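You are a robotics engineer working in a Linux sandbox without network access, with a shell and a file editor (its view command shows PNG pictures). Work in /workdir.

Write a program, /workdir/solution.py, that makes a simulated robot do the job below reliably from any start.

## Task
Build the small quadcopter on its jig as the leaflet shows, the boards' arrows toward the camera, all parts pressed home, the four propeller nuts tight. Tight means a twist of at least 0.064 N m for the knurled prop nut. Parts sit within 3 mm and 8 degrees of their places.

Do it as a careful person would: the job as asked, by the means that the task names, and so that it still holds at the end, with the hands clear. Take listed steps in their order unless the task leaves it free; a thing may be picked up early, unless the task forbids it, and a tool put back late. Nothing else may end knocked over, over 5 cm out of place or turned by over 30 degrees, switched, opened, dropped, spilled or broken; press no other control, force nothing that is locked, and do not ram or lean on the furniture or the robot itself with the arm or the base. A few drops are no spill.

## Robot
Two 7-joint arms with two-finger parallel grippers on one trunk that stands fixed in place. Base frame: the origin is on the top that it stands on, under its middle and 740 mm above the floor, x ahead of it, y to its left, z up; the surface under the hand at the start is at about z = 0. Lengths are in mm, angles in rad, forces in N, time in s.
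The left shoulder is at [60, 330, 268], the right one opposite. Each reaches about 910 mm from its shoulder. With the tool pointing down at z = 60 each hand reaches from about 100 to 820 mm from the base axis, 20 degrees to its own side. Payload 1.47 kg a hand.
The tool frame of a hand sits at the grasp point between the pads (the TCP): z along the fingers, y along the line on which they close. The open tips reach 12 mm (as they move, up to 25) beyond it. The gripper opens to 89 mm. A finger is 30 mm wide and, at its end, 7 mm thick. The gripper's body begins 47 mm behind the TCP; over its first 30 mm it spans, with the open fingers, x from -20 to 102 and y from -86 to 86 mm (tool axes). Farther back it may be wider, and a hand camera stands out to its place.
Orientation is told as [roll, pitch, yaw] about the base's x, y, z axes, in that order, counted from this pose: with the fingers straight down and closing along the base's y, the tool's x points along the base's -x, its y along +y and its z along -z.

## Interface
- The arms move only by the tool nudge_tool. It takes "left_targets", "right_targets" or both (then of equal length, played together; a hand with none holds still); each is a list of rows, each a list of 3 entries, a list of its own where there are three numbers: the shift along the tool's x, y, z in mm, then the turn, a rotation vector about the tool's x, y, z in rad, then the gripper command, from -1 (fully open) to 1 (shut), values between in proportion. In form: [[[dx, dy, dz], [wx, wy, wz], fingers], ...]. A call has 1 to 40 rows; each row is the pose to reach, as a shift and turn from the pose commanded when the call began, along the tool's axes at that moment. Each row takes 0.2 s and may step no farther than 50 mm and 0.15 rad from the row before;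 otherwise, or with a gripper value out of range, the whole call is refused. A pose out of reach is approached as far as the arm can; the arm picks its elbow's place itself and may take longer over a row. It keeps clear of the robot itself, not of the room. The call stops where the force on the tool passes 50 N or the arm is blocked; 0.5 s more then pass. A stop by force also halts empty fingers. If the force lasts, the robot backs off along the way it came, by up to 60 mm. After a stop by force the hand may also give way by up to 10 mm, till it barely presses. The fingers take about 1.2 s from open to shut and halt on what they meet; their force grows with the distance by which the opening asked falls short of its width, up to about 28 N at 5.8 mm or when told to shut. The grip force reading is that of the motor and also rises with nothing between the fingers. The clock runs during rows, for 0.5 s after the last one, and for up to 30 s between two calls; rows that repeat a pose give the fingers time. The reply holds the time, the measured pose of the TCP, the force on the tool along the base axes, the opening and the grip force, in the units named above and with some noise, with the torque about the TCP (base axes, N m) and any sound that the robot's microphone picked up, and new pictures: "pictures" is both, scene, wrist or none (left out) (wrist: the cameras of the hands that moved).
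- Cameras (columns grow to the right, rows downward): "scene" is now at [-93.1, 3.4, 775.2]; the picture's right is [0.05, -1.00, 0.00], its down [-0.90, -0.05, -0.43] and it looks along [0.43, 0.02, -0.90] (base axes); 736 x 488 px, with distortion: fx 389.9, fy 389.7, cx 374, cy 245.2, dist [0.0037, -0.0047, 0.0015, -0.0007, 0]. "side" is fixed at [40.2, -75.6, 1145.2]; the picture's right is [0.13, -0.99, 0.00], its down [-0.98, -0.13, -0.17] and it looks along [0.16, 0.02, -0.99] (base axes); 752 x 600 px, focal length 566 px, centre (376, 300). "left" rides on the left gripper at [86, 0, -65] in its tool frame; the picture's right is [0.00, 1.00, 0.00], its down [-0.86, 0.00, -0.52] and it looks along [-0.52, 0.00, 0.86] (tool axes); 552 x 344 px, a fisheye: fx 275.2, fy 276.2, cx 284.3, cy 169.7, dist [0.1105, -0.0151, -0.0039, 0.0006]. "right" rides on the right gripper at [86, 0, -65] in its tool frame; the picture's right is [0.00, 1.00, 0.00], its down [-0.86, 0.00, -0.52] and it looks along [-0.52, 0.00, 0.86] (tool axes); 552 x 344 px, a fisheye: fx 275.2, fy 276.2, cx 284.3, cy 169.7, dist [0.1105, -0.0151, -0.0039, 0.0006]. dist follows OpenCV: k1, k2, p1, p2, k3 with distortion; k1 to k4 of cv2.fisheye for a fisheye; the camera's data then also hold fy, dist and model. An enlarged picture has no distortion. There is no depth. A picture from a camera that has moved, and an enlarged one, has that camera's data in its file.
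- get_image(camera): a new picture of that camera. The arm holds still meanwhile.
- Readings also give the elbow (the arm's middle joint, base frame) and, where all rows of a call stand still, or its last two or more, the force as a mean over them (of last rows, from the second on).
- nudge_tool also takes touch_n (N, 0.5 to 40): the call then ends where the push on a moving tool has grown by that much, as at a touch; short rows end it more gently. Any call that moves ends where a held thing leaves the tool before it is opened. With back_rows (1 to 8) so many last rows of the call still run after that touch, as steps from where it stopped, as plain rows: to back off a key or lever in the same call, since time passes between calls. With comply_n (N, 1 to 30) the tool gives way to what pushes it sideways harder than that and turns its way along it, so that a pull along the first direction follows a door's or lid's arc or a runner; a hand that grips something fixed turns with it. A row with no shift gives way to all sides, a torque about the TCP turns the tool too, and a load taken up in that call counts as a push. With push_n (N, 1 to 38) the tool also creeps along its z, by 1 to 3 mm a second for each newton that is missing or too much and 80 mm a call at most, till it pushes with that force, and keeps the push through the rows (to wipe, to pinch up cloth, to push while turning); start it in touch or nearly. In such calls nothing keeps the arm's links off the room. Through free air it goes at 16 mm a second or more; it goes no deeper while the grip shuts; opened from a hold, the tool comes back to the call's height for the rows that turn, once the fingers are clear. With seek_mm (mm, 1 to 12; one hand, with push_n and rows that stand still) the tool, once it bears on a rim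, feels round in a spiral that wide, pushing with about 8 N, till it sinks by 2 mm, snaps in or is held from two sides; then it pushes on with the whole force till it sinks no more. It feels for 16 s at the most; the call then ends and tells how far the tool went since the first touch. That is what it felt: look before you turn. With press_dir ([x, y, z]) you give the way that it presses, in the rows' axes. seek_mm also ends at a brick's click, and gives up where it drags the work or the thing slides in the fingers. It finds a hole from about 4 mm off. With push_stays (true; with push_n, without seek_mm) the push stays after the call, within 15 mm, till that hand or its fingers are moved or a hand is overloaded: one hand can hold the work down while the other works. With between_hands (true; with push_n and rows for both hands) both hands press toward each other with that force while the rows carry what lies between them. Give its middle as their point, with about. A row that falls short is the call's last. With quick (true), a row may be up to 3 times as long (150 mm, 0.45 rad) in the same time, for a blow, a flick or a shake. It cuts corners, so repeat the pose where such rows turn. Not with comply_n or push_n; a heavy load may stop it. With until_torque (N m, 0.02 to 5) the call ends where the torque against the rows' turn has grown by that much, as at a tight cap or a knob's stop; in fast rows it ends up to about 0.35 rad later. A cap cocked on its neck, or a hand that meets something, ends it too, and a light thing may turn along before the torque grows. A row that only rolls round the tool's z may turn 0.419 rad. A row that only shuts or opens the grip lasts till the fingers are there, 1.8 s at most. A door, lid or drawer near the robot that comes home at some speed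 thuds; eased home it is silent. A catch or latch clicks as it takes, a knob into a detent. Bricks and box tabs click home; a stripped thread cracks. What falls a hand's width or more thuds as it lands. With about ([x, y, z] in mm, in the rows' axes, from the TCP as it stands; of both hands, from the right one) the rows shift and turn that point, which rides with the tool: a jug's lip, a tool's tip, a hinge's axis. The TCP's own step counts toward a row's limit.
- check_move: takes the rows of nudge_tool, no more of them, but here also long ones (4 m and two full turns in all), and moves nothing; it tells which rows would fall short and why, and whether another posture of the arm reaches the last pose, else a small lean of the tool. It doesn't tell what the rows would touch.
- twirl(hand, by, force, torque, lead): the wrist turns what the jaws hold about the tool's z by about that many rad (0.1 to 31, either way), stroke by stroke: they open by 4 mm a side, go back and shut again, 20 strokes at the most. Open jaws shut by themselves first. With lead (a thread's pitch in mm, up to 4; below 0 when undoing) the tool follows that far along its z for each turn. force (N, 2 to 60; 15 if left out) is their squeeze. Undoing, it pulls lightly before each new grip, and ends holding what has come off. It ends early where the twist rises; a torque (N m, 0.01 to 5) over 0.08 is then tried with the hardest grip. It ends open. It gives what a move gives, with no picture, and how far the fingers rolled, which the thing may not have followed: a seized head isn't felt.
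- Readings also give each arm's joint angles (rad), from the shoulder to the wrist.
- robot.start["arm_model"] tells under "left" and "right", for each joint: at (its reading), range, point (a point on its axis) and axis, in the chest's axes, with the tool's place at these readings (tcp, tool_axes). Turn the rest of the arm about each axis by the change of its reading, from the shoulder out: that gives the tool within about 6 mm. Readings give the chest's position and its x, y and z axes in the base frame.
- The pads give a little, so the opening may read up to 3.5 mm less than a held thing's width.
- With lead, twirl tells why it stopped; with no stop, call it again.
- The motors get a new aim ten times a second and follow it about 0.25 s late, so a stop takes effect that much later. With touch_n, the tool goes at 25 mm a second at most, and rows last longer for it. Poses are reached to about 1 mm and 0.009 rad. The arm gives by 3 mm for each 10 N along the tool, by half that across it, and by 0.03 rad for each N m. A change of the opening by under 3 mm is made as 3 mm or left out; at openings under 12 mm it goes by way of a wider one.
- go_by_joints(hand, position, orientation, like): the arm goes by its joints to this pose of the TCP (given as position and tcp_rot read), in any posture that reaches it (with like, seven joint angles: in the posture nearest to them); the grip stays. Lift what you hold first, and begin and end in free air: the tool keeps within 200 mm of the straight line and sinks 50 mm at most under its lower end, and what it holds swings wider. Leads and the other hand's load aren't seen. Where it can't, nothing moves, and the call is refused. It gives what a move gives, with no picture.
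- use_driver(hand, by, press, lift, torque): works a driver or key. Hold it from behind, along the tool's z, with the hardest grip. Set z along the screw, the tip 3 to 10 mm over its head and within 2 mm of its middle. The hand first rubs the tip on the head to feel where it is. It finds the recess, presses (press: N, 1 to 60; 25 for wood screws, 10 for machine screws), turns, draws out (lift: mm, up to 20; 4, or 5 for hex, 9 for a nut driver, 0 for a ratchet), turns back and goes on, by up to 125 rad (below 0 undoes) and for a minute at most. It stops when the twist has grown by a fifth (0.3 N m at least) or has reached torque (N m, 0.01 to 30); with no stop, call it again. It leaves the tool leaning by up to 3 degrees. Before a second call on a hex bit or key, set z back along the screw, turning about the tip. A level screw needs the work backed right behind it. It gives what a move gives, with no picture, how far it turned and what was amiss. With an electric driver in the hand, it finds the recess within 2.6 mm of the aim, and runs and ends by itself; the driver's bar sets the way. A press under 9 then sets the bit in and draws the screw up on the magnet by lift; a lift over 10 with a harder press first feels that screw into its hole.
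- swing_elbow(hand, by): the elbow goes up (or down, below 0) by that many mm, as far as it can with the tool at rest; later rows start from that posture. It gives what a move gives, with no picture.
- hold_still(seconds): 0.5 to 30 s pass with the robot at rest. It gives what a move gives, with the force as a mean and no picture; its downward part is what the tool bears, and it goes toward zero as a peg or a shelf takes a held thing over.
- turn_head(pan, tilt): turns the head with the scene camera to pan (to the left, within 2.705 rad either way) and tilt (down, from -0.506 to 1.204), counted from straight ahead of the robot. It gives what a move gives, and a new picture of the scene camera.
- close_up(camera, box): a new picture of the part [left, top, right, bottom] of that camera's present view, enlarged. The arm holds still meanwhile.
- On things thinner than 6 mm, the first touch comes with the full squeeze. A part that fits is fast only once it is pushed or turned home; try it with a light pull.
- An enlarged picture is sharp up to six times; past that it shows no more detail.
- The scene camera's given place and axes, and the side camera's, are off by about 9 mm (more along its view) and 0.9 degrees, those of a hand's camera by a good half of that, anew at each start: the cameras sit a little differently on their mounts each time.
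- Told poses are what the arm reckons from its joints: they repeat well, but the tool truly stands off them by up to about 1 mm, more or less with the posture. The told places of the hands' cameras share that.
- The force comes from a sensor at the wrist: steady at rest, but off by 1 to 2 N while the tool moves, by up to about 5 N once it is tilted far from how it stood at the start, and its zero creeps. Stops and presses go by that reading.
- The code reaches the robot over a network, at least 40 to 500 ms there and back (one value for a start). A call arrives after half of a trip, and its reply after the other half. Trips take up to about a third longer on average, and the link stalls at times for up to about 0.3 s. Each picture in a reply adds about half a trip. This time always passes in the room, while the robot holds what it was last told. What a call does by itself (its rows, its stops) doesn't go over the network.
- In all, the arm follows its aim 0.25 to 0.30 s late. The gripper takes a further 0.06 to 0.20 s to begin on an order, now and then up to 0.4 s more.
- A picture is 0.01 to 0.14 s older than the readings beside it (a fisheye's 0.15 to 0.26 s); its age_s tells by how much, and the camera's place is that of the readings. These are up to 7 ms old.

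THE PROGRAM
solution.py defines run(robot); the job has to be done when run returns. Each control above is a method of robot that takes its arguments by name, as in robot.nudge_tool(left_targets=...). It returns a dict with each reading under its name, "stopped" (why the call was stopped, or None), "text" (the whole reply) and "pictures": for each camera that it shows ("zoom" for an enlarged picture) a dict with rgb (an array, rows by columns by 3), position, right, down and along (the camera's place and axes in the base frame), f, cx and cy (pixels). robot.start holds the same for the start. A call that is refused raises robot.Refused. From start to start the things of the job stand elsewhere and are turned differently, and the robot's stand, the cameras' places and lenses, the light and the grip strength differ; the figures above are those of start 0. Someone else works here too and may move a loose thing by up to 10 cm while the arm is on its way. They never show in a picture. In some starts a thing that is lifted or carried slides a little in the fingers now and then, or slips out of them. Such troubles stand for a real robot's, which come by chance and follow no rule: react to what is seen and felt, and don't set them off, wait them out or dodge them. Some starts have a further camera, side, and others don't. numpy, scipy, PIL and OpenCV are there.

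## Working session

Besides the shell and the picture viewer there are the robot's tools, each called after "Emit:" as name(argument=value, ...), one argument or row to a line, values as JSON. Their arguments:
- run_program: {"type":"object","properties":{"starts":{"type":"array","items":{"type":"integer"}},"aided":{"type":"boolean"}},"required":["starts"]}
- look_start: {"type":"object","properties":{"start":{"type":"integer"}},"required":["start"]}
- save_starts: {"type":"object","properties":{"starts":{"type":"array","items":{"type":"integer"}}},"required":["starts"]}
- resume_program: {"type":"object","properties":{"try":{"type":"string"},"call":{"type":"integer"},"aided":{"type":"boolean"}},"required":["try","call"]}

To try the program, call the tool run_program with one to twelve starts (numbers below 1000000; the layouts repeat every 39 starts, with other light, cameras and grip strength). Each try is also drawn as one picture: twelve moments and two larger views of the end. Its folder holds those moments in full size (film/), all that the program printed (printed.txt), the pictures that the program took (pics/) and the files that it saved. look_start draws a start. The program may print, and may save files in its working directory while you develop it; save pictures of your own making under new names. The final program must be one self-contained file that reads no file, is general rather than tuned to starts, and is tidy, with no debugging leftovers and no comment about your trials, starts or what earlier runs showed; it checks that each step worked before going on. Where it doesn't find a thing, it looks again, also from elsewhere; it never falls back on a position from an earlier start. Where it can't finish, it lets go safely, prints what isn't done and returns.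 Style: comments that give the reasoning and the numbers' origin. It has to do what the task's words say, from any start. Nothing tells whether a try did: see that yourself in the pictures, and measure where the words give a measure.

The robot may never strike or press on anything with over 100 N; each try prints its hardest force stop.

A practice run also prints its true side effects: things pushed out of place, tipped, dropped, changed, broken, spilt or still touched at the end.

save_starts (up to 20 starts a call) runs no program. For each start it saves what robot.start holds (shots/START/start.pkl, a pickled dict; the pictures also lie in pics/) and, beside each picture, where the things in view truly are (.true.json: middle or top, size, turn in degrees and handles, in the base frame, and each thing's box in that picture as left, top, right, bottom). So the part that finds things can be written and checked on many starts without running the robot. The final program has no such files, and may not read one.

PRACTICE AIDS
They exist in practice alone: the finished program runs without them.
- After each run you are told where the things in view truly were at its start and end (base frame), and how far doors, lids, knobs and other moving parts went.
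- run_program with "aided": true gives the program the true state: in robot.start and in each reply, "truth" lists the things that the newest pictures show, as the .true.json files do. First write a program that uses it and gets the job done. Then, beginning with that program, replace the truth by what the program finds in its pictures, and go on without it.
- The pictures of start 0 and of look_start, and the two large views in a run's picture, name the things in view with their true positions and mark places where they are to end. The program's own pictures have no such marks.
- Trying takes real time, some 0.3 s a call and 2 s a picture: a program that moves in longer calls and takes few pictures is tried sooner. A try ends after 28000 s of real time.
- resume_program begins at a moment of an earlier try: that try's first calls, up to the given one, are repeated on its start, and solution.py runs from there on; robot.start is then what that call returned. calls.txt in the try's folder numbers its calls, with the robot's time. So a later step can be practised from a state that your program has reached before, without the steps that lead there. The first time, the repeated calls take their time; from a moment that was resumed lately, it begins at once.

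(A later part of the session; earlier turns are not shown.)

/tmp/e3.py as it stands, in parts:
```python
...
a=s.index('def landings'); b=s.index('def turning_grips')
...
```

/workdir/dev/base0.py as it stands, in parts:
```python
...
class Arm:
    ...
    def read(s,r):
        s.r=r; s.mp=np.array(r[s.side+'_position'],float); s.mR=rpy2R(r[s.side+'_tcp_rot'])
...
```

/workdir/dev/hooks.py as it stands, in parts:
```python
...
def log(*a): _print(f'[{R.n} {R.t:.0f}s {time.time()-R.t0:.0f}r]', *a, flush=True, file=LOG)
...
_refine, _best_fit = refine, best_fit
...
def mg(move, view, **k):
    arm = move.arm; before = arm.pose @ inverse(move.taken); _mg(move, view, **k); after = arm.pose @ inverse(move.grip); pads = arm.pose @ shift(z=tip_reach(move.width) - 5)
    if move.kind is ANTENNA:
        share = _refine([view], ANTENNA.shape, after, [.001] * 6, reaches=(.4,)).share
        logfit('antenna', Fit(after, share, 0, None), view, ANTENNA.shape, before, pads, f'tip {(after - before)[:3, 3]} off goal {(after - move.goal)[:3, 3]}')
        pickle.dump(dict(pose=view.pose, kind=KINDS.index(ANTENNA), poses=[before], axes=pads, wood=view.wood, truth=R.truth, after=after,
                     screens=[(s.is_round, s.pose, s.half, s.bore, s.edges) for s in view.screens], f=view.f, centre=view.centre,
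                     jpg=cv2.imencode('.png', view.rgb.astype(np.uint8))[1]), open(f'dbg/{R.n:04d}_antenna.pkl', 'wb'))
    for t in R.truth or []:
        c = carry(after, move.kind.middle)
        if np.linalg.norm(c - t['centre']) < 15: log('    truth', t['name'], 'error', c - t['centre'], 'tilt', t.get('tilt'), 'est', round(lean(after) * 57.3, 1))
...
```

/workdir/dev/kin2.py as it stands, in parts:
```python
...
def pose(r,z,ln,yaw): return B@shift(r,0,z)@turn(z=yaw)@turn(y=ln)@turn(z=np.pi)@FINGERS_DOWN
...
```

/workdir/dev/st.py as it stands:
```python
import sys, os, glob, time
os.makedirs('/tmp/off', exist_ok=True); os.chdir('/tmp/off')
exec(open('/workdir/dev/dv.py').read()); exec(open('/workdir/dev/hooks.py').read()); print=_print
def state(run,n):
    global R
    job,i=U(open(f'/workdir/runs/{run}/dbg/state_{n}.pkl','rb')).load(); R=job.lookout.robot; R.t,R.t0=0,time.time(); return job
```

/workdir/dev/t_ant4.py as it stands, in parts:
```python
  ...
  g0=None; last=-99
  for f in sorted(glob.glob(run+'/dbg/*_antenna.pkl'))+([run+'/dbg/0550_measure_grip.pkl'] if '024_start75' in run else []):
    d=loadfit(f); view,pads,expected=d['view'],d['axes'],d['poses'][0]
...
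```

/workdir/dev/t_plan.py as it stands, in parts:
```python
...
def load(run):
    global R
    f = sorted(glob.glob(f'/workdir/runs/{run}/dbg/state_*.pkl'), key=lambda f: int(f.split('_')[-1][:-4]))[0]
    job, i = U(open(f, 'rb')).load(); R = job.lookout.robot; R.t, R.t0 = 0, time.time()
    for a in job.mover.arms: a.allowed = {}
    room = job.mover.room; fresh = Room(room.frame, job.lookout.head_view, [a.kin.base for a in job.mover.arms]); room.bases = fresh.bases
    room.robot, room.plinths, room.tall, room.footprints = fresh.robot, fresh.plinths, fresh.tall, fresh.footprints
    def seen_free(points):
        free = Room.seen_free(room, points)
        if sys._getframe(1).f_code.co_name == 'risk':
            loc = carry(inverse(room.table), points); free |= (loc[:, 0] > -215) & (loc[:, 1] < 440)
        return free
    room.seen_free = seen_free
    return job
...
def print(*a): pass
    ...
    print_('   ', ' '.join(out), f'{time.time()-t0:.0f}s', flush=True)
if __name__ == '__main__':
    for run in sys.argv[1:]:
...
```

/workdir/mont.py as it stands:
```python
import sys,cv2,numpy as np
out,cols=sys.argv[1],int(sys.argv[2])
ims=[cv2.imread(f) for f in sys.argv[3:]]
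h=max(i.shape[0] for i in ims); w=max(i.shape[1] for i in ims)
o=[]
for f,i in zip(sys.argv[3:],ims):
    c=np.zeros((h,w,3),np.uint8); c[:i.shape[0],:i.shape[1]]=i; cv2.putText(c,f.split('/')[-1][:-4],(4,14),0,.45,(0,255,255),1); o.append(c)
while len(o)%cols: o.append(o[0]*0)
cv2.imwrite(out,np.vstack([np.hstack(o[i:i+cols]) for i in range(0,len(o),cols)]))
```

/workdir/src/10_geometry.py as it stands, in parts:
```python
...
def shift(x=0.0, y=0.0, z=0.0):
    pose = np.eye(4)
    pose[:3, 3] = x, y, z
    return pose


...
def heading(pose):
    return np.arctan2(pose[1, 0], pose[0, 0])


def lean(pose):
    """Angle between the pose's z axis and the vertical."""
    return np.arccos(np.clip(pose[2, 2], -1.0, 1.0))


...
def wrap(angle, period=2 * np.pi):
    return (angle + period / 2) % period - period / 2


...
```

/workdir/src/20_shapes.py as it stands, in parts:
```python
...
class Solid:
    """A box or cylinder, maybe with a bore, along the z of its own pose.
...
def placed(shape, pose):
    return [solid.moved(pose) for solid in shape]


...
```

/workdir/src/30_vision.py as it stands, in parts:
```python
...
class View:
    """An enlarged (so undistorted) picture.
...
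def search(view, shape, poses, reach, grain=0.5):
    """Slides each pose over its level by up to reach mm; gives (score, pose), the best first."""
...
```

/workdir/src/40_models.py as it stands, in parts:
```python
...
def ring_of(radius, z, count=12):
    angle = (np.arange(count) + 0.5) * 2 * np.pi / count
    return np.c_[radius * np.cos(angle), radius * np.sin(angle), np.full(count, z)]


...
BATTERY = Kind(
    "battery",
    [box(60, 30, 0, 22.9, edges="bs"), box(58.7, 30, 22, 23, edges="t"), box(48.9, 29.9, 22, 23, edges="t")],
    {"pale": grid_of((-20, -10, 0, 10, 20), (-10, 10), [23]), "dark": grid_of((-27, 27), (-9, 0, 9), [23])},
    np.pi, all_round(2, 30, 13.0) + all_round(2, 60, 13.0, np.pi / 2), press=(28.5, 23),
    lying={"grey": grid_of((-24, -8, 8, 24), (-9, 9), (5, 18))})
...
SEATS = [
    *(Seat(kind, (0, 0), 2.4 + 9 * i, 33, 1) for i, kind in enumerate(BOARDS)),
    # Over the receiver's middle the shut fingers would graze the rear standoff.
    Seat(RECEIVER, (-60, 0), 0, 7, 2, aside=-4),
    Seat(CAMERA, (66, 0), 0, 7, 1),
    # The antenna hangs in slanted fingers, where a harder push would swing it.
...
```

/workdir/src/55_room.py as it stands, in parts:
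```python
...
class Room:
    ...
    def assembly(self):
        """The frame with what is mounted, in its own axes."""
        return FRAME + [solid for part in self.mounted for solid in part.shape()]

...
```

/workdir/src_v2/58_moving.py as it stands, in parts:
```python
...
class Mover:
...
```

View /workdir/runs/032_start93/film.png

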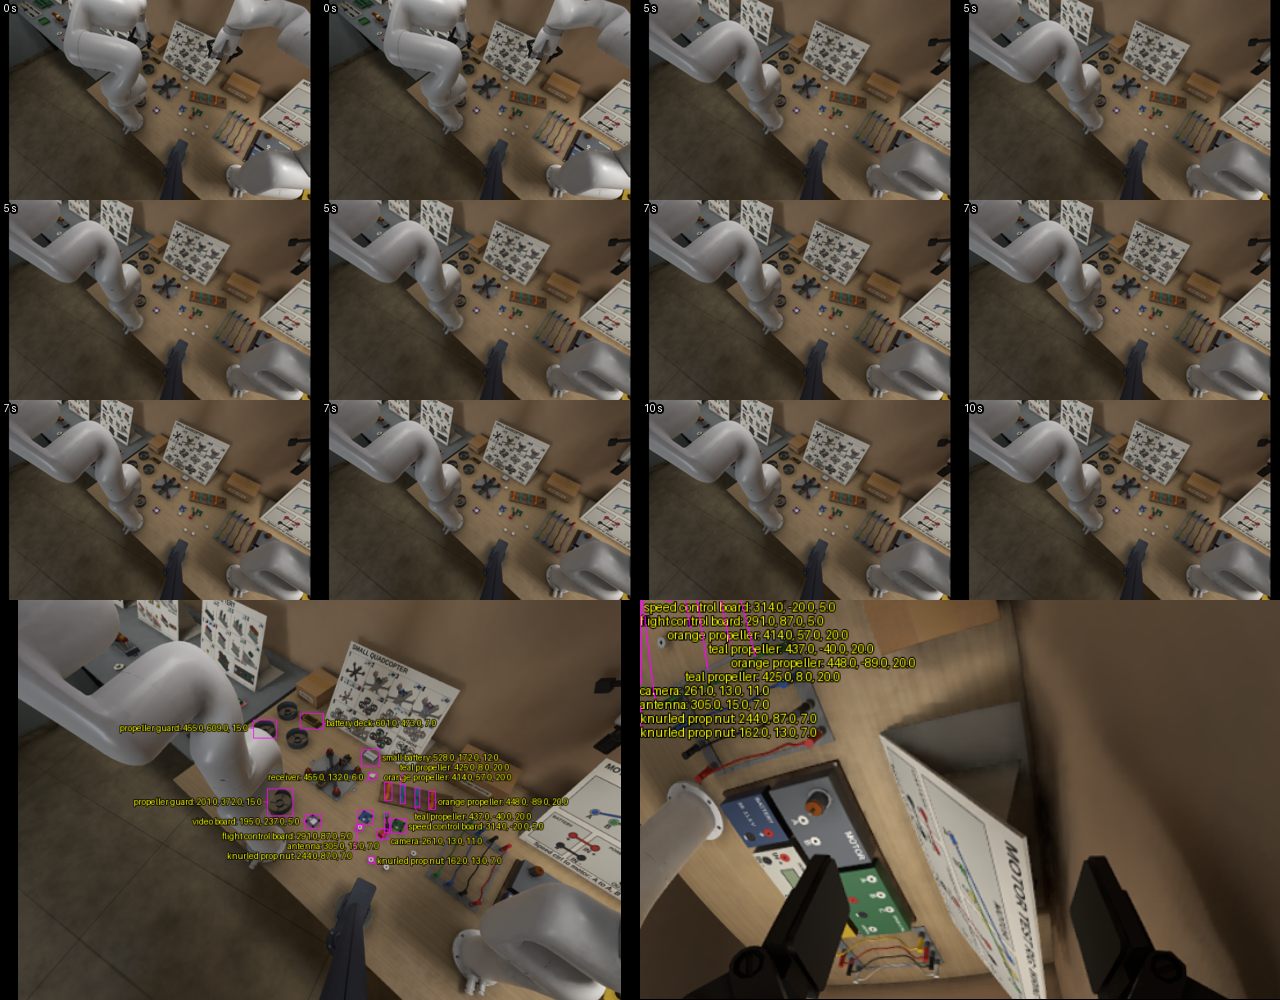

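```bash
cd /workdir && pkill -f mem.txt; cat > dev/t_start.py <<'EOF'
exec(open('/workdir/dev/st.py').read())
F=pickle.load(open('/workdir/dev/frames.pkl','rb'))
class Stub:
    Refused=Exception
for s in range(39):
    st=Stub(); st.start=pickle.load(open(f'/workdir/shots/{s}/start.pkl','rb')); m=Mover(st)
    print(s, np.rint(F[s][:2,3]), *[f"| {np.rint(a.pose[:3,3])} r {np.hypot(*(a.pose[:3,3]-a.kin.base)[:2]):.0f} az {np.degrees(np.arctan2(*(a.pose[:3,3]-a.kin.base)[1::-1])):.0f} yaw {np.degrees(wrap(heading(a.pose)+np.pi)):.0f} lean {np.pi-lean(a.pose):.2f} q3 {a.q[2]:.1f}" for a in m.arms], st.start['head pan, tilt'])
EOF
export OMP_NUM_THREADS=1 OPENBLAS_NUM_THREADS=1; python3 dev/t_start.py; ls runs/032_start93/ runs/032_start93/pics; cat runs/032_start93/swings.txt
```

```text
0 [338.  21.] | [374. 115. 324.] r 381 az -34 yaw 0 lean 0.00 q3 -0.4 | [ 414. -207.  311.] r 375 az 19 yaw 0 lean 0.00 q3 -0.8 [0.052, 1.122]
1 [382. 262.] | [414. 489. 254.] r 388 az 24 yaw 0 lean 0.00 q3 0.7 | [459.  60. 270.] r 558 az 44 yaw 0 lean 0.00 q3 0.1 [0.471, 1.084]
2 [359.   2.] | [354. 169. 322.] r 335 az -29 yaw 0 lean 0.00 q3 -0.4 | [ 371. -125.  356.] r 373 az 33 yaw 0 lean 0.00 q3 -0.4 [0.049, 1.087]
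3 [341.  25.] | [375. 113. 302.] r 382 az -35 yaw 0 lean 0.00 q3 -0.4 | [ 414. -286.  356.] r 357 az 7 yaw 0 lean 0.00 q3 -0.9 [0.035, 1.147]
4 [355.  10.] | [442. 137. 270.] r 428 az -27 yaw 0 lean 0.00 q3 -0.2 | [ 413. -210.  274.] r 373 az 19 yaw 0 lean 0.00 q3 -0.9 [-0.119, 1.11]
5 [374. 255.] | [464. 477. 289.] r 430 az 20 yaw 0 lean 0.00 q3 0.6 | [390.  33. 357.] r 491 az 48 yaw 0 lean 0.00 q3 0.1 [0.389, 1.007]
6 [407. 264.] | [403. 498. 272.] r 382 az 26 yaw 0 lean 0.00 q3 0.6 | [388.  56. 350.] r 506 az 50 yaw 0 lean 0.00 q3 0.1 [0.492, 1.094]
7 [402. 267.] | [358. 396. 340.] r 305 az 12 yaw 0 lean 0.00 q3 0.3 | [390.  44. 346.] r 498 az 49 yaw -0 lean 0.00 q3 0.1 [0.545, 1.096]
8 [377. 258.] | [369. 523. 348.] r 364 az 32 yaw 0 lean 0.00 q3 0.2 | [386.  64. 286.] r 512 az 50 yaw 0 lean 0.00 q3 0.1 [0.459, 1.094]
9 [384. 280.] | [434. 478. 362.] r 401 az 22 yaw -0 lean 0.00 q3 0.5 | [460.  42. 256.] r 546 az 43 yaw 0 lean 0.00 q3 0.1 [0.48, 1.077]
10 [390. 261.] | [367. 511. 319.] r 356 az 31 yaw 0 lean 0.00 q3 0.3 | [387.  59. 363.] r 508 az 50 yaw -0 lean 0.00 q3 0.1 [0.347, 1.075]
11 [396. 250.] | [377. 519. 325.] r 369 az 31 yaw 0 lean 0.00 q3 0.2 | [463.  -1. 348.] r 521 az 39 yaw -0 lean 0.00 q3 0.2 [0.443, 1.056]
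12 [305. -39.] | [460.  51. 234.] r 488 az -35 yaw 0 lean 0.00 q3 0.3 | [ 442. -396.  282.] r 387 az -10 yaw 0 lean 0.00 q3 0.8 [-0.157, 1.169]
13 [413. 270.] | [377. 526. 288.] r 372 az 32 yaw 0 lean 0.00 q3 0.4 | [389.  40. 305.] r 495 az 48 yaw 0 lean 0.00 q3 0.1 [0.358, 1.042]
14 [398. 267.] | [347. 479. 363.] r 324 az 27 yaw 0 lean 0.00 q3 0.3 | [390.  40. 300.] r 495 az 48 yaw 0 lean 0.00 q3 0.1 [0.583, 1.11]
15 [374. 264.] | [427. 486. 285.] r 399 az 23 yaw 0 lean 0.00 q3 0.3 | [462.  21. 317.] r 534 az 41 yaw 0 lean 0.00 q3 0.2 [0.391, 1.037]
16 [402. 280.] | [394. 506. 284.] r 377 az 28 yaw 0 lean 0.00 q3 0.5 | [390.  42. 288.] r 496 az 48 yaw 0 lean 0.00 q3 0.1 [0.586, 0.99]
17 [382. 260.] | [386. 512. 322.] r 373 az 29 yaw 0 lean 0.00 q3 0.2 | [462.  17. 257.] r 531 az 41 yaw -0 lean 0.00 q3 0.2 [0.4, 1.019]
18 [331.  18.] | [462. -12. 330.] r 528 az -40 yaw -0 lean 0.00 q3 0.3 | [ 421. -434.  361.] r 376 az -16 yaw 0 lean 0.00 q3 0.6 [0.03, 1.108]
19 [357.  25.] | [379. 102. 331.] r 392 az -36 yaw 0 lean 0.00 q3 -0.0 | [ 377. -268.  361.] r 323 az 11 yaw 0 lean 0.00 q3 -0.7 [-0.093, 1.145]
20 [383. 264.] | [438. 467. 291.] r 402 az 20 yaw 0 lean 0.00 q3 0.7 | [455.  83. 294.] r 572 az 46 yaw 0 lean 0.00 q3 0.1 [0.442, 1.056]
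21 [358.  60.] | [414. 207. 270.] r 375 az -19 yaw 0 lean 0.00 q3 -0.9 | [ 378. -102.  361.] r 391 az 36 yaw 0 lean 0.00 q3 -0.2 [0.091, 1.075]
22 [356.  52.] | [430. 170. 305.] r 403 az -23 yaw 0 lean 0.00 q3 -0.2 | [ 426. -182.  308.] r 395 az 22 yaw 0 lean 0.00 q3 -0.9 [0.066, 1.094]
23 [327.   8.] | [387.  63. 319.] r 422 az -39 yaw 0 lean 0.00 q3 -0.1 | [ 346. -307.  337.] r 287 az 5 yaw 0 lean 0.00 q3 -0.7 [0.079, 1.145]
24 [395. 272.] | [346. 538. 334.] r 353 az 36 yaw 0 lean 0.00 q3 0.3 | [462.   7. 319.] r 525 az 40 yaw 0 lean 0.00 q3 0.2 [0.436, 1.025]
25 [383. 283.] | [373. 521. 299.] r 367 az 31 yaw 0 lean 0.00 q3 0.1 | [458.  69. 259.] r 563 az 45 yaw 0 lean 0.00 q3 0.1 [0.492, 1.049]
26 [331. 105.] | [361. 289. 341.] r 304 az -8 yaw 0 lean 0.00 q3 -0.5 | [ 550. -330.  216.] r 490 az -0 yaw 0 lean 0.00 q3 -1.5 [0.12, 1.105]
27 [382. 273.] | [425. 474. 255.] r 392 az 22 yaw 0 lean 0.00 q3 0.5 | [388.  49. 350.] r 502 az 49 yaw 0 lean 0.00 q3 0.1 [0.382, 1.054]
28 [330.  12.] | [421. 193. 303.] r 386 az -21 yaw 0 lean 0.00 q3 -0.3 | [ 349. -179.  342.] r 326 az 28 yaw -0 lean 0.00 q3 -0.4 [0.035, 1.096]
29 [349. 113.] | [408. 218. 290.] r 366 az -18 yaw 0 lean 0.00 q3 -0.8 | [ 434. -330.  288.] r 374 az -0 yaw 0 lean 0.00 q3 -1.0 [0.031, 1.201]
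30 [341.  69.] | [420. 194. 307.] r 385 az -21 yaw 0 lean 0.00 q3 -0.3 | [ 371. -127.  355.] r 371 az 33 yaw 0 lean 0.00 q3 -0.4 [0.131, 1.122]
31 [380. 264.] | [392. 532. 345.] r 388 az 31 yaw 0 lean 0.00 q3 0.4 | [390.  40. 280.] r 495 az 48 yaw 0 lean 0.00 q3 0.1 [0.44, 1.068]
32 [416. 269.] | [380. 397. 351.] r 327 az 12 yaw 0 lean 0.00 q3 0.3 | [387.  60. 294.] r 509 az 50 yaw 0 lean 0.00 q3 0.1 [0.438, 1.066]
33 [339. 112.] | [346. 184. 358.] r 321 az -27 yaw 0 lean 0.00 q3 -0.3 | [ 549. -330.  215.] r 489 az 0 yaw 0 lean 0.00 q3 -1.5 [0.094, 1.117]
34 [371. 254.] | [329. 459. 363.] r 299 az 26 yaw 0 lean 0.00 q3 0.3 | [388.  56. 306.] r 506 az 50 yaw 0 lean 0.00 q3 0.1 [0.328, 1.087]
35 [417. 289.] | [381. 515. 334.] r 371 az 30 yaw 0 lean 0.00 q3 0.2 | [462.  25. 295.] r 536 az 41 yaw -0 lean 0.00 q3 0.2 [0.365, 1.056]
36 [422. 272.] | [356. 533. 356.] r 359 az 34 yaw 0 lean 0.00 q3 0.0 | [462.  32. 284.] r 541 az 42 yaw 0 lean 0.00 q3 0.1 [0.499, 1.1]
37 [385. 257.] | [396. 432. 347.] r 352 az 17 yaw 0 lean 0.00 q3 0.5 | [391.  30. 303.] r 489 az 47 yaw 0 lean 0.00 q3 0.1 [0.689, 0.908]
38 [375. 253.] | [412. 340. 295.] r 352 az 2 yaw -0 lean 0.00 q3 -0.6 | [463. -10. 354.] r 514 az 38 yaw 0 lean 0.00 q3 0.2 [0.401, 1.068]
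runs/032_start93/:
calls.txt
dbg
film
film.png
log.txt
pics
printed.txt
solution.py
swings.txt

runs/032_start93/pics:
000_left.json
000_left.png
000_right.json
000_right.png
000_scene.json
000_scene.png
000_side.json
000_side.png
004_scene.json
004_scene.png
005_zoom.json
005_zoom.png
2 2.4 -0.58 -0.13 -0.11 0.07 0.03 0.05 1.16 500.0 -565.0 355.0 0.44 0.09 0.05 -0.04 -0.01 -0.04 -0.82
5 2.85 -0.02 -0.03 -0.04 0.03 -0.0 -0.02 0.11 384.0 -683.0 369.0 0.71 0.12 0.06 -0.06 -0.03 -0.08 -1.3
```

Emit:
save_starts(
  starts=[93],
)

```text
shots/93: start.pkl, pics/000_scene.true.json, pics/000_right.true.json, pics/000_left.true.json, pics/000_side.true.json
```

```bash
cd /workdir && cat lg.sh; grep -n -E "==== step|>>>>" runs/032_start86/log.txt | cut -c1-150 | sed -n 20,60p
```

```text
#!/bin/bash
# lg.sh run [from call] [to call] [extra exclude regex]
grep -v "stopped in row\|the force on\|fit measure \|arrow_turn\|touch 8 .*ok\|ok .*touch 8 \|ok .*touch 4 \|${4:-ZZZ}" /workdir/runs/$1/log.txt | sed 's/^\[\([0-9]*\) [0-9]*s \([0-9]*\)r\]/\1 \2r/; s/glide  *//; s/ ([0-9]*r)//; s/  */ /g' | awk -v a=${2:-0} -v b=${3:-99999} '$1>=a && $1<=b' | cut -c1-${W:-150}
285:[549 803s 1481r] >>>> The orange propeller did not go down; leading it on anew.
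290:[553 810s 1495r] >>>> The orange propeller did not go down; leading it on anew.
295:[557 818s 1509r] >>>> The orange propeller did not go down; leading it on anew.
301:[564 830s 1533r] ==== step 14 nut at x 60, y 66 of the frame
322:[598 1016s 1842r] ==== step 15 nut at x 60, y -66 of the frame
343:[632 1210s 2148r] ==== step 16 nut at x -60, y -66 of the frame
364:[667 1415s 2504r] ==== step 17 nut at x -60, y 66 of the frame
384:[713 1664s 2962r] ==== step 18 deck at x 0, y 0 of the frame
412:[770 1765s 3089r] ==== step 19 battery at x 0, y 0 of the frame
```

```bash
cd /workdir && W=170 ./lg.sh 032_start86 440 565; grep hand_eye runs/032_start*/log.txt | cut -c1-200
```

```text
440 1155r press True aim [ -4.45 2.25 -10.5 ] at [ 1.53 -0.86 2.7 ] rot [-0.42 -0.86 -0.23] F [-0.8 -2. 21.4] w 28.4 
441 1160r nudge_tool ['heard: snap']
441 1160r press True aim [ -6.1 2.81 -14. ] at [ 1.13 -0.66 0.7 ] rot [-0.41 -1.03 -0.34] F [ 0.5 -1.9 23.4] w 28.4 
442 1164r press True aim [0. 0. 0.7] at [ 1.03 -0.66 0.7 ] rot [-0.11 -0.29 -0.23] F [ 2.3 -1.1 -0.5] w 28.4 
444 1167r press True aim [ 0. 0. 12.] at [ 0.13 -0.16 12.6 ] rot [-0.11 -0.29 -0.23] F [ 0.1 -0.3 -0.5] w 33.6 
444 1167r ==== step 10 teal propeller at x 60, y 66 of the frame
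447 1180r look_round left [402. -19. 20.] oran[410,-68,20]76 oran[385,80,20]74 teal[401,-19,20]74 teal[393,30,20]71 nut[304,-35,7]86
448 1183r next_move left teal[402,-19,20]74 cost 7.7 w 13.7 margin 5.0 lean 0.00->0.00 goal [321.74 212.22 37.4 ] seat
453 1191r fit pick 0.84 [-1.15 0.72 -0.06 0. 0. 0. ] colour 1.00
457 1198r pick width 13.6 force 27.3
461 1213r fit measure_grip 0.85 [-0.95 -0.34 0.03 -0.02 -0.01 0. ] colour 0.76
461 1214r fit align 0.31 [-0.45 -0.46 -1.06 -0.01 0.09 0.03] 
463 1224r stop touch 14 off [ 0.1 0.11 29.36] F [-0.1, 0.9, 1.1] w 13.6 sq 27.7
463 1224r >>>> The teal propeller did not go down; leading it on anew.
465 1228r fit measure_grip 0.84 [-0.8 0.05 0.01 -0.01 -0.05 -0. ] colour 0.76
465 1230r fit align 0.55 [-0.42 0.46 0.15 0.03 -0.03 0.04] 
467 1245r stop touch 14 off [-0. -0.8 11.35] F [-0.9, 0.6, 1.6] w 13.6 sq 27.8
470 1252r fit height_on_seat 0.93 [-0.29 0.06 -1.05 -0.15 0.11 0. ] colour 0.76
470 1252r ==== step 11 orange propeller at x 60, y -66 of the frame
473 1260r look_round left [410. -68. 20.] teal[393,31,20]77 oran[410,-68,20]75 nut[493,-122,7]86 nut[304,-34,7]79
474 1266r next_move left oran[410,-68,20]75 cost 14.8 w 13.7 margin 5.0 lean 0.00->0.00 goal [350.74 340.99 37.4 ] seat
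479 1279r fit pick 0.80 [-0.18 -0.34 -0.03 -0.01 0. 0. ] colour 1.00
483 1286r pick width 13.6 force 27.9
487 1301r fit measure_grip 0.84 [-1.03 -0.39 0.02 -0.04 -0. -0. ] colour 0.87
487 1302r fit align 0.37 [-0.27 -0.59 -0.58 -0.07 0.03 -0.24] 
489 1310r stop touch 14 off [ 0.29 0.18 29.51] F [-0.3, 0.8, 0.8] w 13.6 sq 28.1
489 1310r >>>> The orange propeller did not go down; leading it on anew.
491 1314r fit measure_grip 0.84 [-0.71 -0.34 0.02 -0.03 -0.09 -0. ] colour 0.87
491 1316r fit align 0.39 [-0.25 -0.55 -0.74 -0.11 0.13 -0.12] 
493 1324r stop touch 14 off [ 0.01 -0.22 28.98] F [-0.5, 1.1, 0.8] w 13.6 sq 28.0
493 1324r >>>> The orange propeller did not go down; leading it on anew.
495 1328r fit measure_grip 0.82 [-0.66 -0.18 0.07 -0.04 -0.05 -0. ] colour 0.87
495 1329r fit align 0.38 [-0.26 -0.39 -0.51 0.02 0.1 -0.14] 
497 1337r stop touch 14 off [ 1.1 -0.04 30.15] F [0.4, 0.8, 0.8] w 13.6 sq 28.1
497 1337r >>>> The orange propeller did not go down; leading it on anew.
499 1342r fit measure_grip 0.79 [-0.88 -0.2 0.02 -0.03 0.02 -0. ] colour 0.87
499 1344r fit align 0.59 [-0.31 0.5 0.25 -0.03 -0.07 0. ] 
501 1356r stop touch 14 off [ 0.4 0.21 11.48] F [0.3, 0.8, 0.5] w 13.6 sq 27.6
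504 1362r fit height_on_seat 0.86 [ 0.22 0.06 -0.53 -0.13 0.15 -0. ] colour 0.87
504 1362r ==== step 12 teal propeller at x -60, y -66 of the frame
507 1370r look_round left [393. 31. 20.] nut[304,-34,7]79 teal[393,31,20]80 oran[385,80,20]76 nut[263,2,7]75
508 1373r next_move left teal[393,31,20]80 cost 7.5 w 13.7 margin 5.0 lean 0.00->0.00 goal [467.81 314.62 37.4 ] seat
513 1381r fit pick 0.95 [-0.05 -0.1 -0.04 0. 0.01 0. ] colour 1.00
517 1388r pick width 13.6 force 28.1
521 1399r fit measure_grip 0.77 [ 0.12 -0.17 0.18 -0.03 -0.03 -0. ] colour 0.76
521 1400r fit align 0.43 [-0.3 -0.19 -0.26 0.05 0.26 -0.08] 
523 1411r stop touch 14 off [ 0.55 0.16 28.8 ] F [-0.1, 0.9, 0.7] w 13.6 sq 28.2
523 1411r >>>> The teal propeller did not go down; leading it on anew.
525 1415r fit measure_grip 0.75 [ 0.33 0.15 0.32 -0.01 -0.06 0. ] colour 0.76
525 1416r fit align 0.58 [-0.34 0.43 -0.09 0.04 0.04 0.03] 
527 1432r stop touch 14 off [ 0.65 -0.17 11.83] F [-0.3, 0.8, 1.1] w 13.6 sq 27.6
530 1438r fit height_on_seat 0.87 [ 0.16 -0.03 -0.45 -0.14 0.1 0. ] colour 1.00
530 1438r ==== step 13 orange propeller at x -60, y 66 of the frame
533 1445r look_round left [385. 80. 20.] oran[385,80,20]72
534 1447r next_move left oran[385,80,20]72 cost 7.5 w 13.7 margin 5.0 lean 0.00->0.00 goal [438.8 185.84 37.4 ] seat
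539 1455r fit pick 0.85 [ 0.1 0.25 -0.13 0.01 -0.01 0. ] colour 0.87
543 1461r pick width 13.6 force 27.8
547 1470r fit measure_grip 0.86 [-0.07 -0.54 0.32 -0.04 0.05 -0. ] colour 0.87
547 1471r fit align 0.47 [-0.47 -0.68 -1.25 0.03 0.14 -0.02] 
549 1481r stop touch 14 off [ 0.85 0.27 30.31] F [0.3, 0.8, 0.4] w 13.6 sq 27.5
549 1481r >>>> The orange propeller did not go down; leading it on anew.
551 1486r fit measure_grip 0.86 [-0.31 -0.47 0.22 -0.04 -0.01 -0. ] colour 0.87
551 1487r fit align 0.42 [-0.37 -0.12 -0.45 0.1 0.12 0.04] 
553 1495r stop touch 14 off [ 0.71 -0.25 28.82] F [-0.4, 1.1, 1.0] w 13.6 sq 27.7
553 1495r >>>> The orange propeller did not go down; leading it on anew.
555 1500r fit measure_grip 0.86 [-0.07 -0.13 0.3 -0.02 -0.01 -0. ] colour 0.87
555 1501r fit align 0.47 [-0.17 0.18 -0.36 0.14 0.06 0.02] 
557 1509r stop touch 14 off [ 0.44 0.94 28.82] F [0.9, 2.4, 1.2] w 13.6 sq 27.7
557 1509r >>>> The orange propeller did not go down; leading it on anew.
559 1513r fit measure_grip 0.84 [-0.46 -0.39 0.08 -0.04 -0.02 -0. ] colour 0.87
559 1514r fit align 0.68 [-0.11 0.42 0.56 -0. -0.05 0.01] 
561 1527r stop touch 14 off [ 0.19 -0.27 10.9 ] F [0.2, 1.0, 0.7] w 13.6 sq 27.8
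564 1533r fit height_on_seat 0.88 [ 0.66 -0.18 -0.84 -0.08 0.2 -0. ] colour 0.87
564 1533r ==== step 14 nut at x 60, y 66 of the frame
runs/032_start74/log.txt:[23 28s 72r] hand_eye (array([ 2.66, -2.1 ,  4.15, -0.1 ,  0.11,  0.08]), array([394.37, 263.4 ,  21.4 ]), np.float64(167.16)) (11r)
runs/032_start76/log.txt:[23 32s 81r] hand_eye (array([-4.84,  4.84,  2.71,  0.28,  0.31,  0.04]), array([394.96, 263.81,  21.4 ]), np.float64(167.24)) (13r)
runs/032_start77/log.txt:[23 26s 74r] hand_eye (array([-1.72, -1.19, -1.52,  0.63,  0.49,  0.14]), array([394.76, 263.52,  21.4 ]), np.float64(167.51)) (11r)
runs/032_start77/log.txt:[750 1403s 2632r] hand_eye (array([ 1.95, -1.3 ,  3.73,  0.42, -0.1 ,  0.04]), array([394.04, 264.38,  21.4 ]), np.float64(167.2)) (47r)
runs/032_start82/log.txt:[26 35s 77r] hand_eye (array([-4.5 ,  0.11, -1.02, -0.11, -0.22,  0.45]), array([344.71,  13.76,  21.4 ]), np.float64(167.58)) (7r)
runs/032_start82/log.txt:[56 108s 194r] hand_eye (array([ 0.73,  0.19, -7.53,  0.38, -0.14, -0.27]), array([344.53,  13.03,  21.4 ]), np.float64(167.29)) (7r)
runs/032_start84/log.txt:[23 31s 79r] hand_eye (array([ 4.45, -1.  ,  0.23,  0.23, -0.04, -0.06]), array([395.53, 262.31,  21.4 ]), np.float64(167.22)) (14r)
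runs/032_start84/log.txt:[89 127s 274r] hand_eye (array([-7.02, -0.93, -2.74,  0.18,  0.05, -0.01]), array([394.99, 264.2 ,  21.4 ]), np.float64(167.22)) (9r)
runs/032_start86/log.txt:[23 31s 82r] hand_eye (array([-7.43,  5.65,  7.19,  0.42,  0.42, -0.44]), array([394.77, 263.42,  21.4 ]), np.float64(167.32)) (15r)
runs/032_start86/log.txt:[685 1452s 2617r] hand_eye (array([ 0.68,  3.72,  0.41, -0.22,  0.35,  0.24]), array([395.79, 263.28,  21.4 ]), np.float64(166.94)) (56r)
runs/032_start94/log.txt:[23 30s 72r] hand_eye (array([ 3.02,  2.74, -3.71, -0.08, -0.1 ,  0.14]), array([394.17, 263.71,  21.4 ]), np.float64(167.33)) (8r)
runs/032_start94/log.txt:[272 388s 698r] hand_eye (array([-4.53, -3.71, -1.6 , -0.34, -0.02, -0.23]), array([393.97, 264.99,  21.4 ]), np.float64(166.76)) (9r)
runs/032_start96/log.txt:[25 38s 87r] hand_eye (array([ 3.98,  1.49, -2.46, -0.23, -0.22, -0.04]), array([344.78,  13.26,  21.4 ]), np.float64(167.29)) (10r)
runs/032_start96/log.txt:[150 234s 430r] hand_eye (array([ 0.98, -4.57, -0.42,  0.85, -0.08, -0.03]), array([344.48,  13.74,  21.4 ]), np.float64(167.41)) (8r)
runs/032_start98/log.txt:[23 30s 79r] hand_eye (array([-2.83,  1.97,  2.44, -0.08, -0.31, -0.16]), array([393.5 , 263.81,  21.4 ]), np.float64(167.37)) (13r)
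```

```bash
cd /workdir && python3 mont.py v/a.png 2 runs/032_start86/dbg/0487_align.jpg runs/032_start86/dbg/0499_align.jpg runs/032_start86/dbg/0547_align.jpg runs/032_start86/dbg/0559_align.jpg; grep -h "fit align" runs/032_*/log.txt | awk '{print $6}' | sort -n | awk '{a[NR]=$1} END {print NR, a[1], a[int(NR*.05)], a[int(NR*.1)], a[int(NR*.25)], a[int(NR*.5)], a[int(NR*.9)]}'
```

```text
201 0.29 0.40 0.47 0.61 0.69 0.92
```

View /workdir/v/a.png

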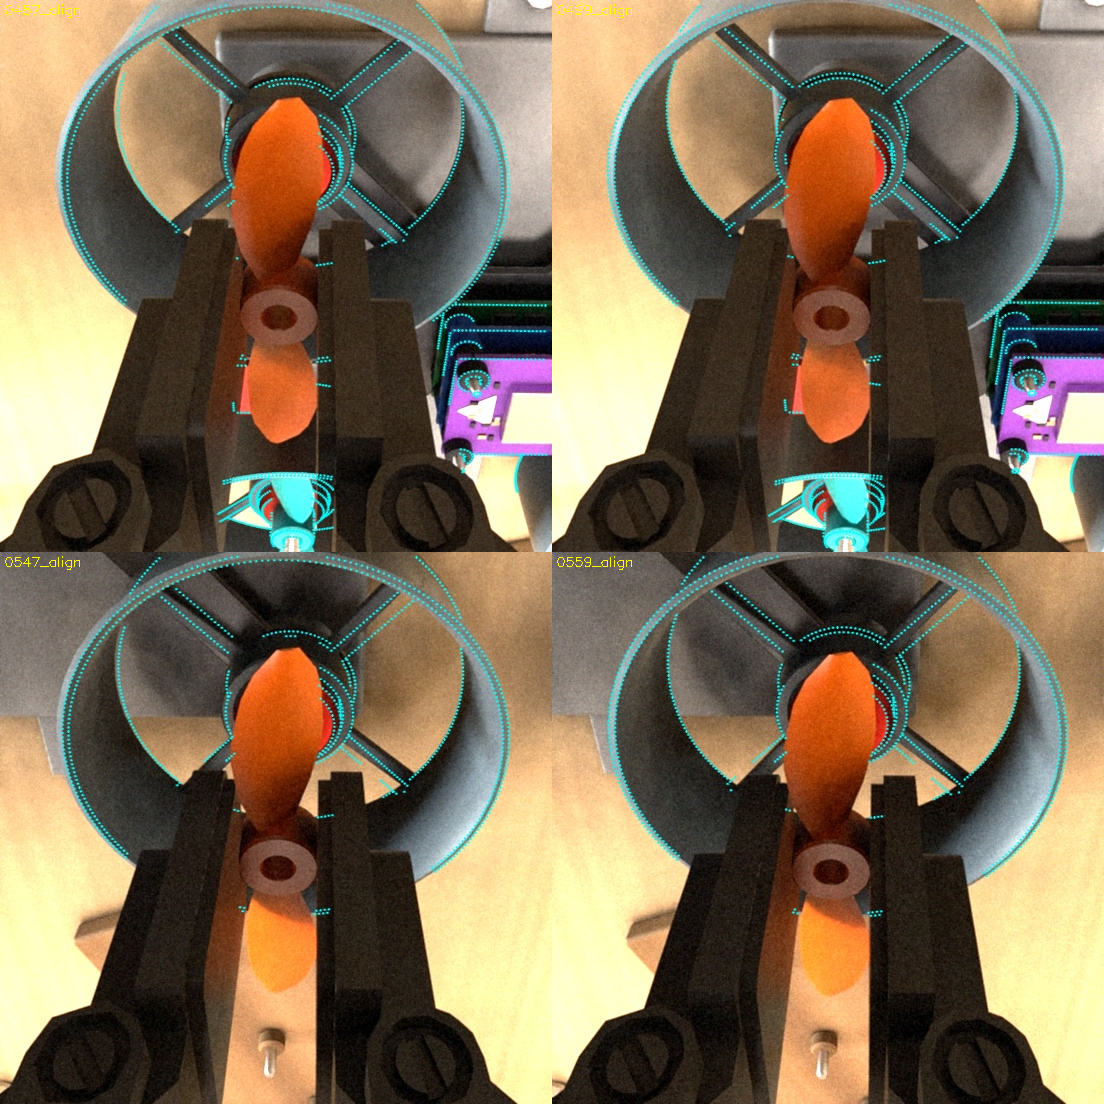

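```bash
cd /workdir && cat > dev/t_align.py <<'EOF'
exec(open('/workdir/dev/st.py').read())
import re
def loadview(f):
    d=pickle.load(open(f,'rb')); rgb=cv2.imdecode(d['jpg'],1)
    P=d['pose']; pic=dict(position=P[:3,3],right=P[:3,0],down=P[:3,1],along=P[:3,2],f=d['f'],cx=d['centre'][0]+.5,cy=d['centre'][1]+.5,rgb=rgb)
    return View(pic,screens=[Solid(*s) for s in d['screens']],wood=d['wood']),d
def cases(run):
    states=sorted(int(f.split('_')[-1][:-4]) for f in glob.glob(f'/workdir/runs/{run}/dbg/state_*.pkl'))
    L=open(f'/workdir/runs/{run}/log.txt').read().split('\n')
    for f in sorted(glob.glob(f'/workdir/runs/{run}/dbg/*_align.jpg')):
        n=int(os.path.basename(f)[:4]); g=f.replace('align.jpg','measure_grip.pkl')
        if not os.path.exists(g): g=f.replace('align.jpg','antenna.pkl')
        before=[s for s in states if s<n]; i=len(before)-1; after=[s for s in states if s>n]
        job=state(run,after[0] if after else before[-1]); room=job.mover.room; room.mounted=room.mounted[:i]
        side=[l for l in L if 'next_move' in l and int(l[1:].split()[0])<=n][-1].split('next_move ')[1].split()[0]
        arm=[a for a in job.mover.arms if a.side==side][0]
        if arm.frame is None: continue
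        view,d=loadview(g); failed=any('did not go down' in l and n<int(l[1:].split()[0])<=n+3 for l in L if l.startswith('['))
        yield n,SEATS[i],room,arm,view,d,failed
if __name__=='__main__':
  for run in sys.argv[1:]:
    for n,seat,room,arm,view,d,failed in cases(run):
        view.screens+=placed(seat.kind.shape,d['poses'][0])
        shape=room.mounted[-1].shape() if seat.kind is BATTERY else room.assembly()
        goal=arm.frame@seat.poses[0]; axes=shift(*goal[:3,3]); slack=(1,1,.4,.001,.001,.002)
        def off(fit): return (fit.pose@seat.poses[0]-goal)[:3,3]
        t=time.time(); old=_refine([view],shape,arm.frame,slack,axes); t1=time.time()
        s=search(view,shape,[arm.frame],3,0.3)[0][1]
        a=_refine([view],shape,arm.frame,slack,axes,s,reaches=(1,.6,.4,.4)); t2=time.time()
        b=max([_refine([view],shape,arm.frame,slack,axes,shift(*p)@arm.frame,reaches=(1,.6,.4,.4)) for p in ring_of(1.2,0,4)],key=lambda f:f.share); t3=time.time()
        if failed or max(a.share,b.share)>old.share+.03 or a.share<old.share-.05:
            print(run[4:],n,seat.kind.name[:6],'FAIL' if failed else 'ok  ',f'old {old.share:.2f}',off(old),f'search {a.share:.2f}',off(a),f'ring {b.share:.2f}',off(b),f'{t1-t:.1f} {t2-t1:.1f} {t3-t2:.1f}',flush=True)
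EOF
export OMP_NUM_THREADS=1 OPENBLAS_NUM_THREADS=1; (timeout 570 python3 dev/t_align.py 032_start86 032_start76 032_start82 > /tmp/a0.txt 2>&1 & timeout 570 python3 dev/t_align.py 032_start77 032_start96 032_start74 032_start94 > /tmp/a1.txt 2>&1; wait); cat /tmp/a0.txt /tmp/a1.txt
```

```text
start86 341 guard ok   old 0.57 [-0.81  0.39 -0.28] search 0.64 [-0.97  0.52 -0.17] ring 0.65 [-0.92  0.49 -0.26] 0.5 0.6 1.8
start86 385 guard ok   old 0.55 [-1.52  0.68  0.28] search 0.63 [-1.23  0.55 -0.06] ring 0.58 [-1.04  0.52 -0.25] 0.7 0.7 1.8
start86 461 teal p FAIL old 0.33 [-0.45 -0.48 -1.1 ] search 0.67 [-0.78  0.46 -0.06] ring 0.66 [-0.79  0.47 -0.06] 0.8 0.8 2.6
start86 465 teal p ok   old 0.56 [-0.42  0.46  0.16] search 0.72 [-0.42  0.6   0.25] ring 0.68 [-0.43  0.61  0.22] 0.8 0.8 2.6
start86 487 orange FAIL old 0.38 [-0.27 -0.6  -0.56] search 0.58 [-0.67  0.59  0.16] ring 0.57 [-0.67  0.6   0.15] 0.9 0.9 2.8
start86 491 orange FAIL old 0.39 [-0.25 -0.55 -0.74] search 0.58 [-0.42  0.8   0.15] ring 0.58 [-0.42  0.8   0.15] 0.9 0.9 2.9
start86 495 orange FAIL old 0.37 [-0.26 -0.37 -0.5 ] search 0.57 [-0.44  0.77 -0.1 ] ring 0.58 [-0.45  0.73 -0.08] 0.9 0.9 2.9
start86 521 teal p FAIL old 0.42 [-0.31 -0.13 -0.21] search 0.59 [-0.42  0.61  0.3 ] ring 0.58 [-0.42  0.63  0.29] 1.5 1.0 3.1
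start86 547 orange FAIL old 0.47 [-0.47 -0.68 -1.25] search 0.68 [-0.67  0.63 -0.03] ring 0.68 [-0.67  0.64 -0.03] 1.1 1.0 3.4
start86 551 orange FAIL old 0.42 [-0.38 -0.1  -0.43] search 0.70 [-0.43  0.68  0.06] ring 0.70 [-0.43  0.69  0.06] 1.0 1.0 3.5
start86 555 orange FAIL old 0.47 [-0.17  0.17 -0.37] search 0.69 [-0.15  0.84 -0.08] ring 0.62 [-0.21  0.78 -0.08] 1.0 1.0 3.3
start86 650 nut ok   old 0.50 [-0.31 -0.11  0.26] search 0.62 [-0.92  0.33 -0.2 ] ring 0.63 [-0.94  0.4  -0.2 ] 1.2 1.2 4.8
start76 71 speed  FAIL old 0.91 [0.13 0.05 0.34] search 0.91 [0.13 0.05 0.34] ring 0.63 [-1.14  0.78 -0.68] 0.1 0.1 0.3
start76 75 speed  FAIL old 0.91 [ 0.15 -0.01  0.06] search 0.91 [ 0.15 -0.01  0.06] ring 0.62 [ 1.15 -0.58  0.22] 0.1 0.2 0.3
start76 517 teal p ok   old 0.66 [-0.41 -0.5   0.01] search 0.71 [-0.42 -0.54  0.01] ring 0.72 [-0.43 -0.56  0.02] 1.1 1.1 3.4
start76 539 orange ok   old 0.45 [-0.31  0.16  0.54] search 0.62 [-0.72 -0.53  0.23] ring 0.64 [-0.72 -0.5   0.23] 1.1 1.1 3.6
start76 639 nut ok   old 0.53 [-0.09 -0.47  0.87] search 0.71 [-0.79  0.15  0.28] ring 0.73 [-0.82  0.22  0.26] 1.5 1.4 4.7
start82 622 receiv FAIL old 0.52 [ 0.27 -0.06  0.3 ] search 0.89 [0.37 0.91 0.12] ring 0.89 [0.37 0.9  0.11] 0.2 0.2 0.7
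start82 626 receiv FAIL old 0.90 [0.46 0.39 0.22] search 0.89 [0.4  0.41 0.06] ring 0.86 [0.38 0.43 0.02] 0.2 0.2 0.5
start82 759 guard ok   old 0.62 [0.37 0.56 0.1 ] search 0.68 [0.41 0.46 0.25] ring 0.67 [0.43 0.43 0.28] 0.4 0.4 1.1
start82 829 guard ok   old 0.48 [ 0.62 -0.37 -0.09] search 0.81 [ 1.18 -0.47 -0.15] ring 0.81 [ 1.19 -0.48 -0.14] 0.7 0.7 2.2
start82 982 orange ok   old 0.51 [0.7  0.05 0.21] search 0.74 [0.86 0.27 0.18] ring 0.74 [0.86 0.29 0.19] 1.1 1.2 3.9
start82 1006 teal p ok   old 0.37 [0.37 0.26 0.16] search 0.50 [ 0.83 -1.18  0.25] ring 0.65 [ 0.86 -0.64  0.35] 1.3 1.3 4.1
start77 72 flight ok   old 0.67 [-0.58 -0.2  -0.02] search 0.83 [-0.69 -0.29  0.27] ring 0.81 [-0.69 -0.29  0.33] 0.2 0.2 0.6
start77 403 guard ok   old 0.30 [ 0.47 -0.9   0.01] search 0.61 [ 0.62 -1.23 -0.4 ] ring 0.62 [ 0.61 -1.24 -0.37] 0.7 0.7 2.4
start77 497 teal p ok   old 0.55 [-0.52 -0.31  0.17] search 0.73 [-0.64 -0.56  0.12] ring 0.74 [-0.65 -0.57  0.12] 0.8 0.8 2.6
start77 541 teal p ok   old 0.41 [0.37 0.13 0.2 ] search 0.63 [ 0.47 -1.17  0.24] ring 0.62 [ 0.52 -1.02  0.19] 1.1 0.9 3.1
start77 690 nut ok   old 0.71 [ 0.96 -0.21  0.77] search 0.64 [ 0.98 -0.18  0.69] ring 0.47 [ 1.03 -0.87  0.57] 1.7 1.7 4.9
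start77 770 nut ok   old 0.29 [-0.06 -0.31 -0.25] search 0.62 [ 0.95 -0.68 -0.54] ring 0.64 [ 0.86 -0.64 -0.61] 1.3 1.7 5.5
start77 861 batter FAIL old 0.92 [ 0.77 -0.09  0.6 ] search 0.92 [ 0.77 -0.09  0.6 ] ring 0.92 [ 0.77 -0.09  0.6 ] 0.0 0.0 0.1
start77 865 batter FAIL old 0.92 [0.44 0.16 0.55] search 0.93 [0.44 0.16 0.55] ring 0.93 [0.44 0.16 0.55] 0.0 0.1 0.1
start77 869 batter FAIL old 0.91 [0.37 0.17 0.69] search 0.91 [0.37 0.17 0.69] ring 0.91 [0.37 0.17 0.69] 0.0 0.1 0.1
start77 873 batter ok   old 0.76 [ 0.34  1.13 -1.09] search 0.92 [ 0.96 -0.15  0.96] ring 0.92 [ 0.96 -0.14  0.95] 0.0 0.0 0.1
start96 126 video  ok   old 0.63 [0.64 0.05 0.36] search 0.66 [0.69 0.04 0.42] ring 0.61 [ 0.69  0.11 -0.42] 0.4 0.4 1.1
start96 396 antenn ok   old 0.57 [-0.34  0.97  0.01] search 0.75 [-0.5   1.15  0.17] ring 0.75 [-0.51  1.15  0.18] 0.2 0.2 0.6
start96 695 orange ok   old 0.67 [-0.58 -0.39  0.09] search 0.73 [-0.6  -0.45  0.09] ring 0.73 [-0.61 -0.47  0.09] 1.4 1.3 4.4
start96 821 nut ok   old 0.36 [-0.42  0.09 -0.36] search 0.68 [-1.03 -0.09  0.13] ring 0.65 [-1.    0.08  0.13] 1.7 1.6 5.2
start96 914 batter FAIL old 0.46 [-0.01 -1.17  0.77] search 0.85 [0.43 0.77 0.8 ] ring 0.85 [0.44 0.77 0.8 ] 0.0 0.1 0.1
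start96 918 batter FAIL old 0.86 [0.27 0.49 0.62] search 0.86 [0.27 0.5  0.62] ring 0.84 [0.28 0.5  0.61] 0.0 0.1 0.1
start74 214 video  ok   old 0.62 [ 0.18 -0.19  0.55] search 0.77 [-0.47 -0.11  0.3 ] ring 0.62 [-0.9   0.48 -0.12] 0.2 0.2 0.7
start74 533 guard ok   old 0.59 [-0.08  0.32  0.19] search 0.65 [-0.36  0.36  0.37] ring 0.60 [-0.38  0.46  0.28] 0.8 0.8 2.6
start74 587 orange ok   old 0.37 [-0.39  0.38 -0.15] search 0.63 [-0.83 -0.21  0.6 ] ring 0.47 [-0.82  0.03  0.54] 1.1 1.1 3.6
start74 631 orange FAIL old 0.40 [-0.35  0.27  0.17] search 0.42 [-0.35  1.35  0.1 ] ring 0.39 [-0.63  0.96 -0.03] 1.4 1.4 4.3
start74 725 nut ok   old 0.59 [-0.1  -0.73  0.33] search 0.64 [-0.04 -0.88  0.48] ring 0.67 [-0.14 -0.88  0.44] 1.5 1.5 3.8
start94 288 antenn FAIL old 0.86 [-0.53  0.65  0.2 ] search 0.86 [-0.53  0.65  0.2 ] ring 0.86 [-0.53  0.64  0.21] 0.3 0.4 1.1
start94 292 antenn ok   old 0.47 [-0.33  0.19  0.25] search 0.87 [-0.92  0.29  0.04] ring 0.86 [-0.92  0.29  0.05] 0.3 0.4 1.0
start94 362 guard ok   old 0.53 [ 0.34 -0.08 -0.18] search 0.84 [-0.79 -0.83  0.46] ring 0.79 [-0.8  -0.83  0.44] 0.6 0.7 2.0
start94 370 guard ok   old 0.47 [-0.16 -0.2  -0.35] search 0.76 [-0.89 -0.73  0.04] ring 0.78 [-0.87 -0.74  0.04] 0.6 0.4 1.1
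start94 423 guard ok   old 0.41 [-0.05 -0.54 -0.66] search 0.75 [-0.62 -0.75  0.11] ring 0.77 [-0.67 -0.76  0.13] 0.4 0.5 1.4
start94 565 orange ok   old 0.45 [-0.13  0.2  -0.21] search 0.61 [-0.7  -0.45  0.66] ring 0.42 [-0.73 -0.6   0.37] 0.9 1.0 3.1
```

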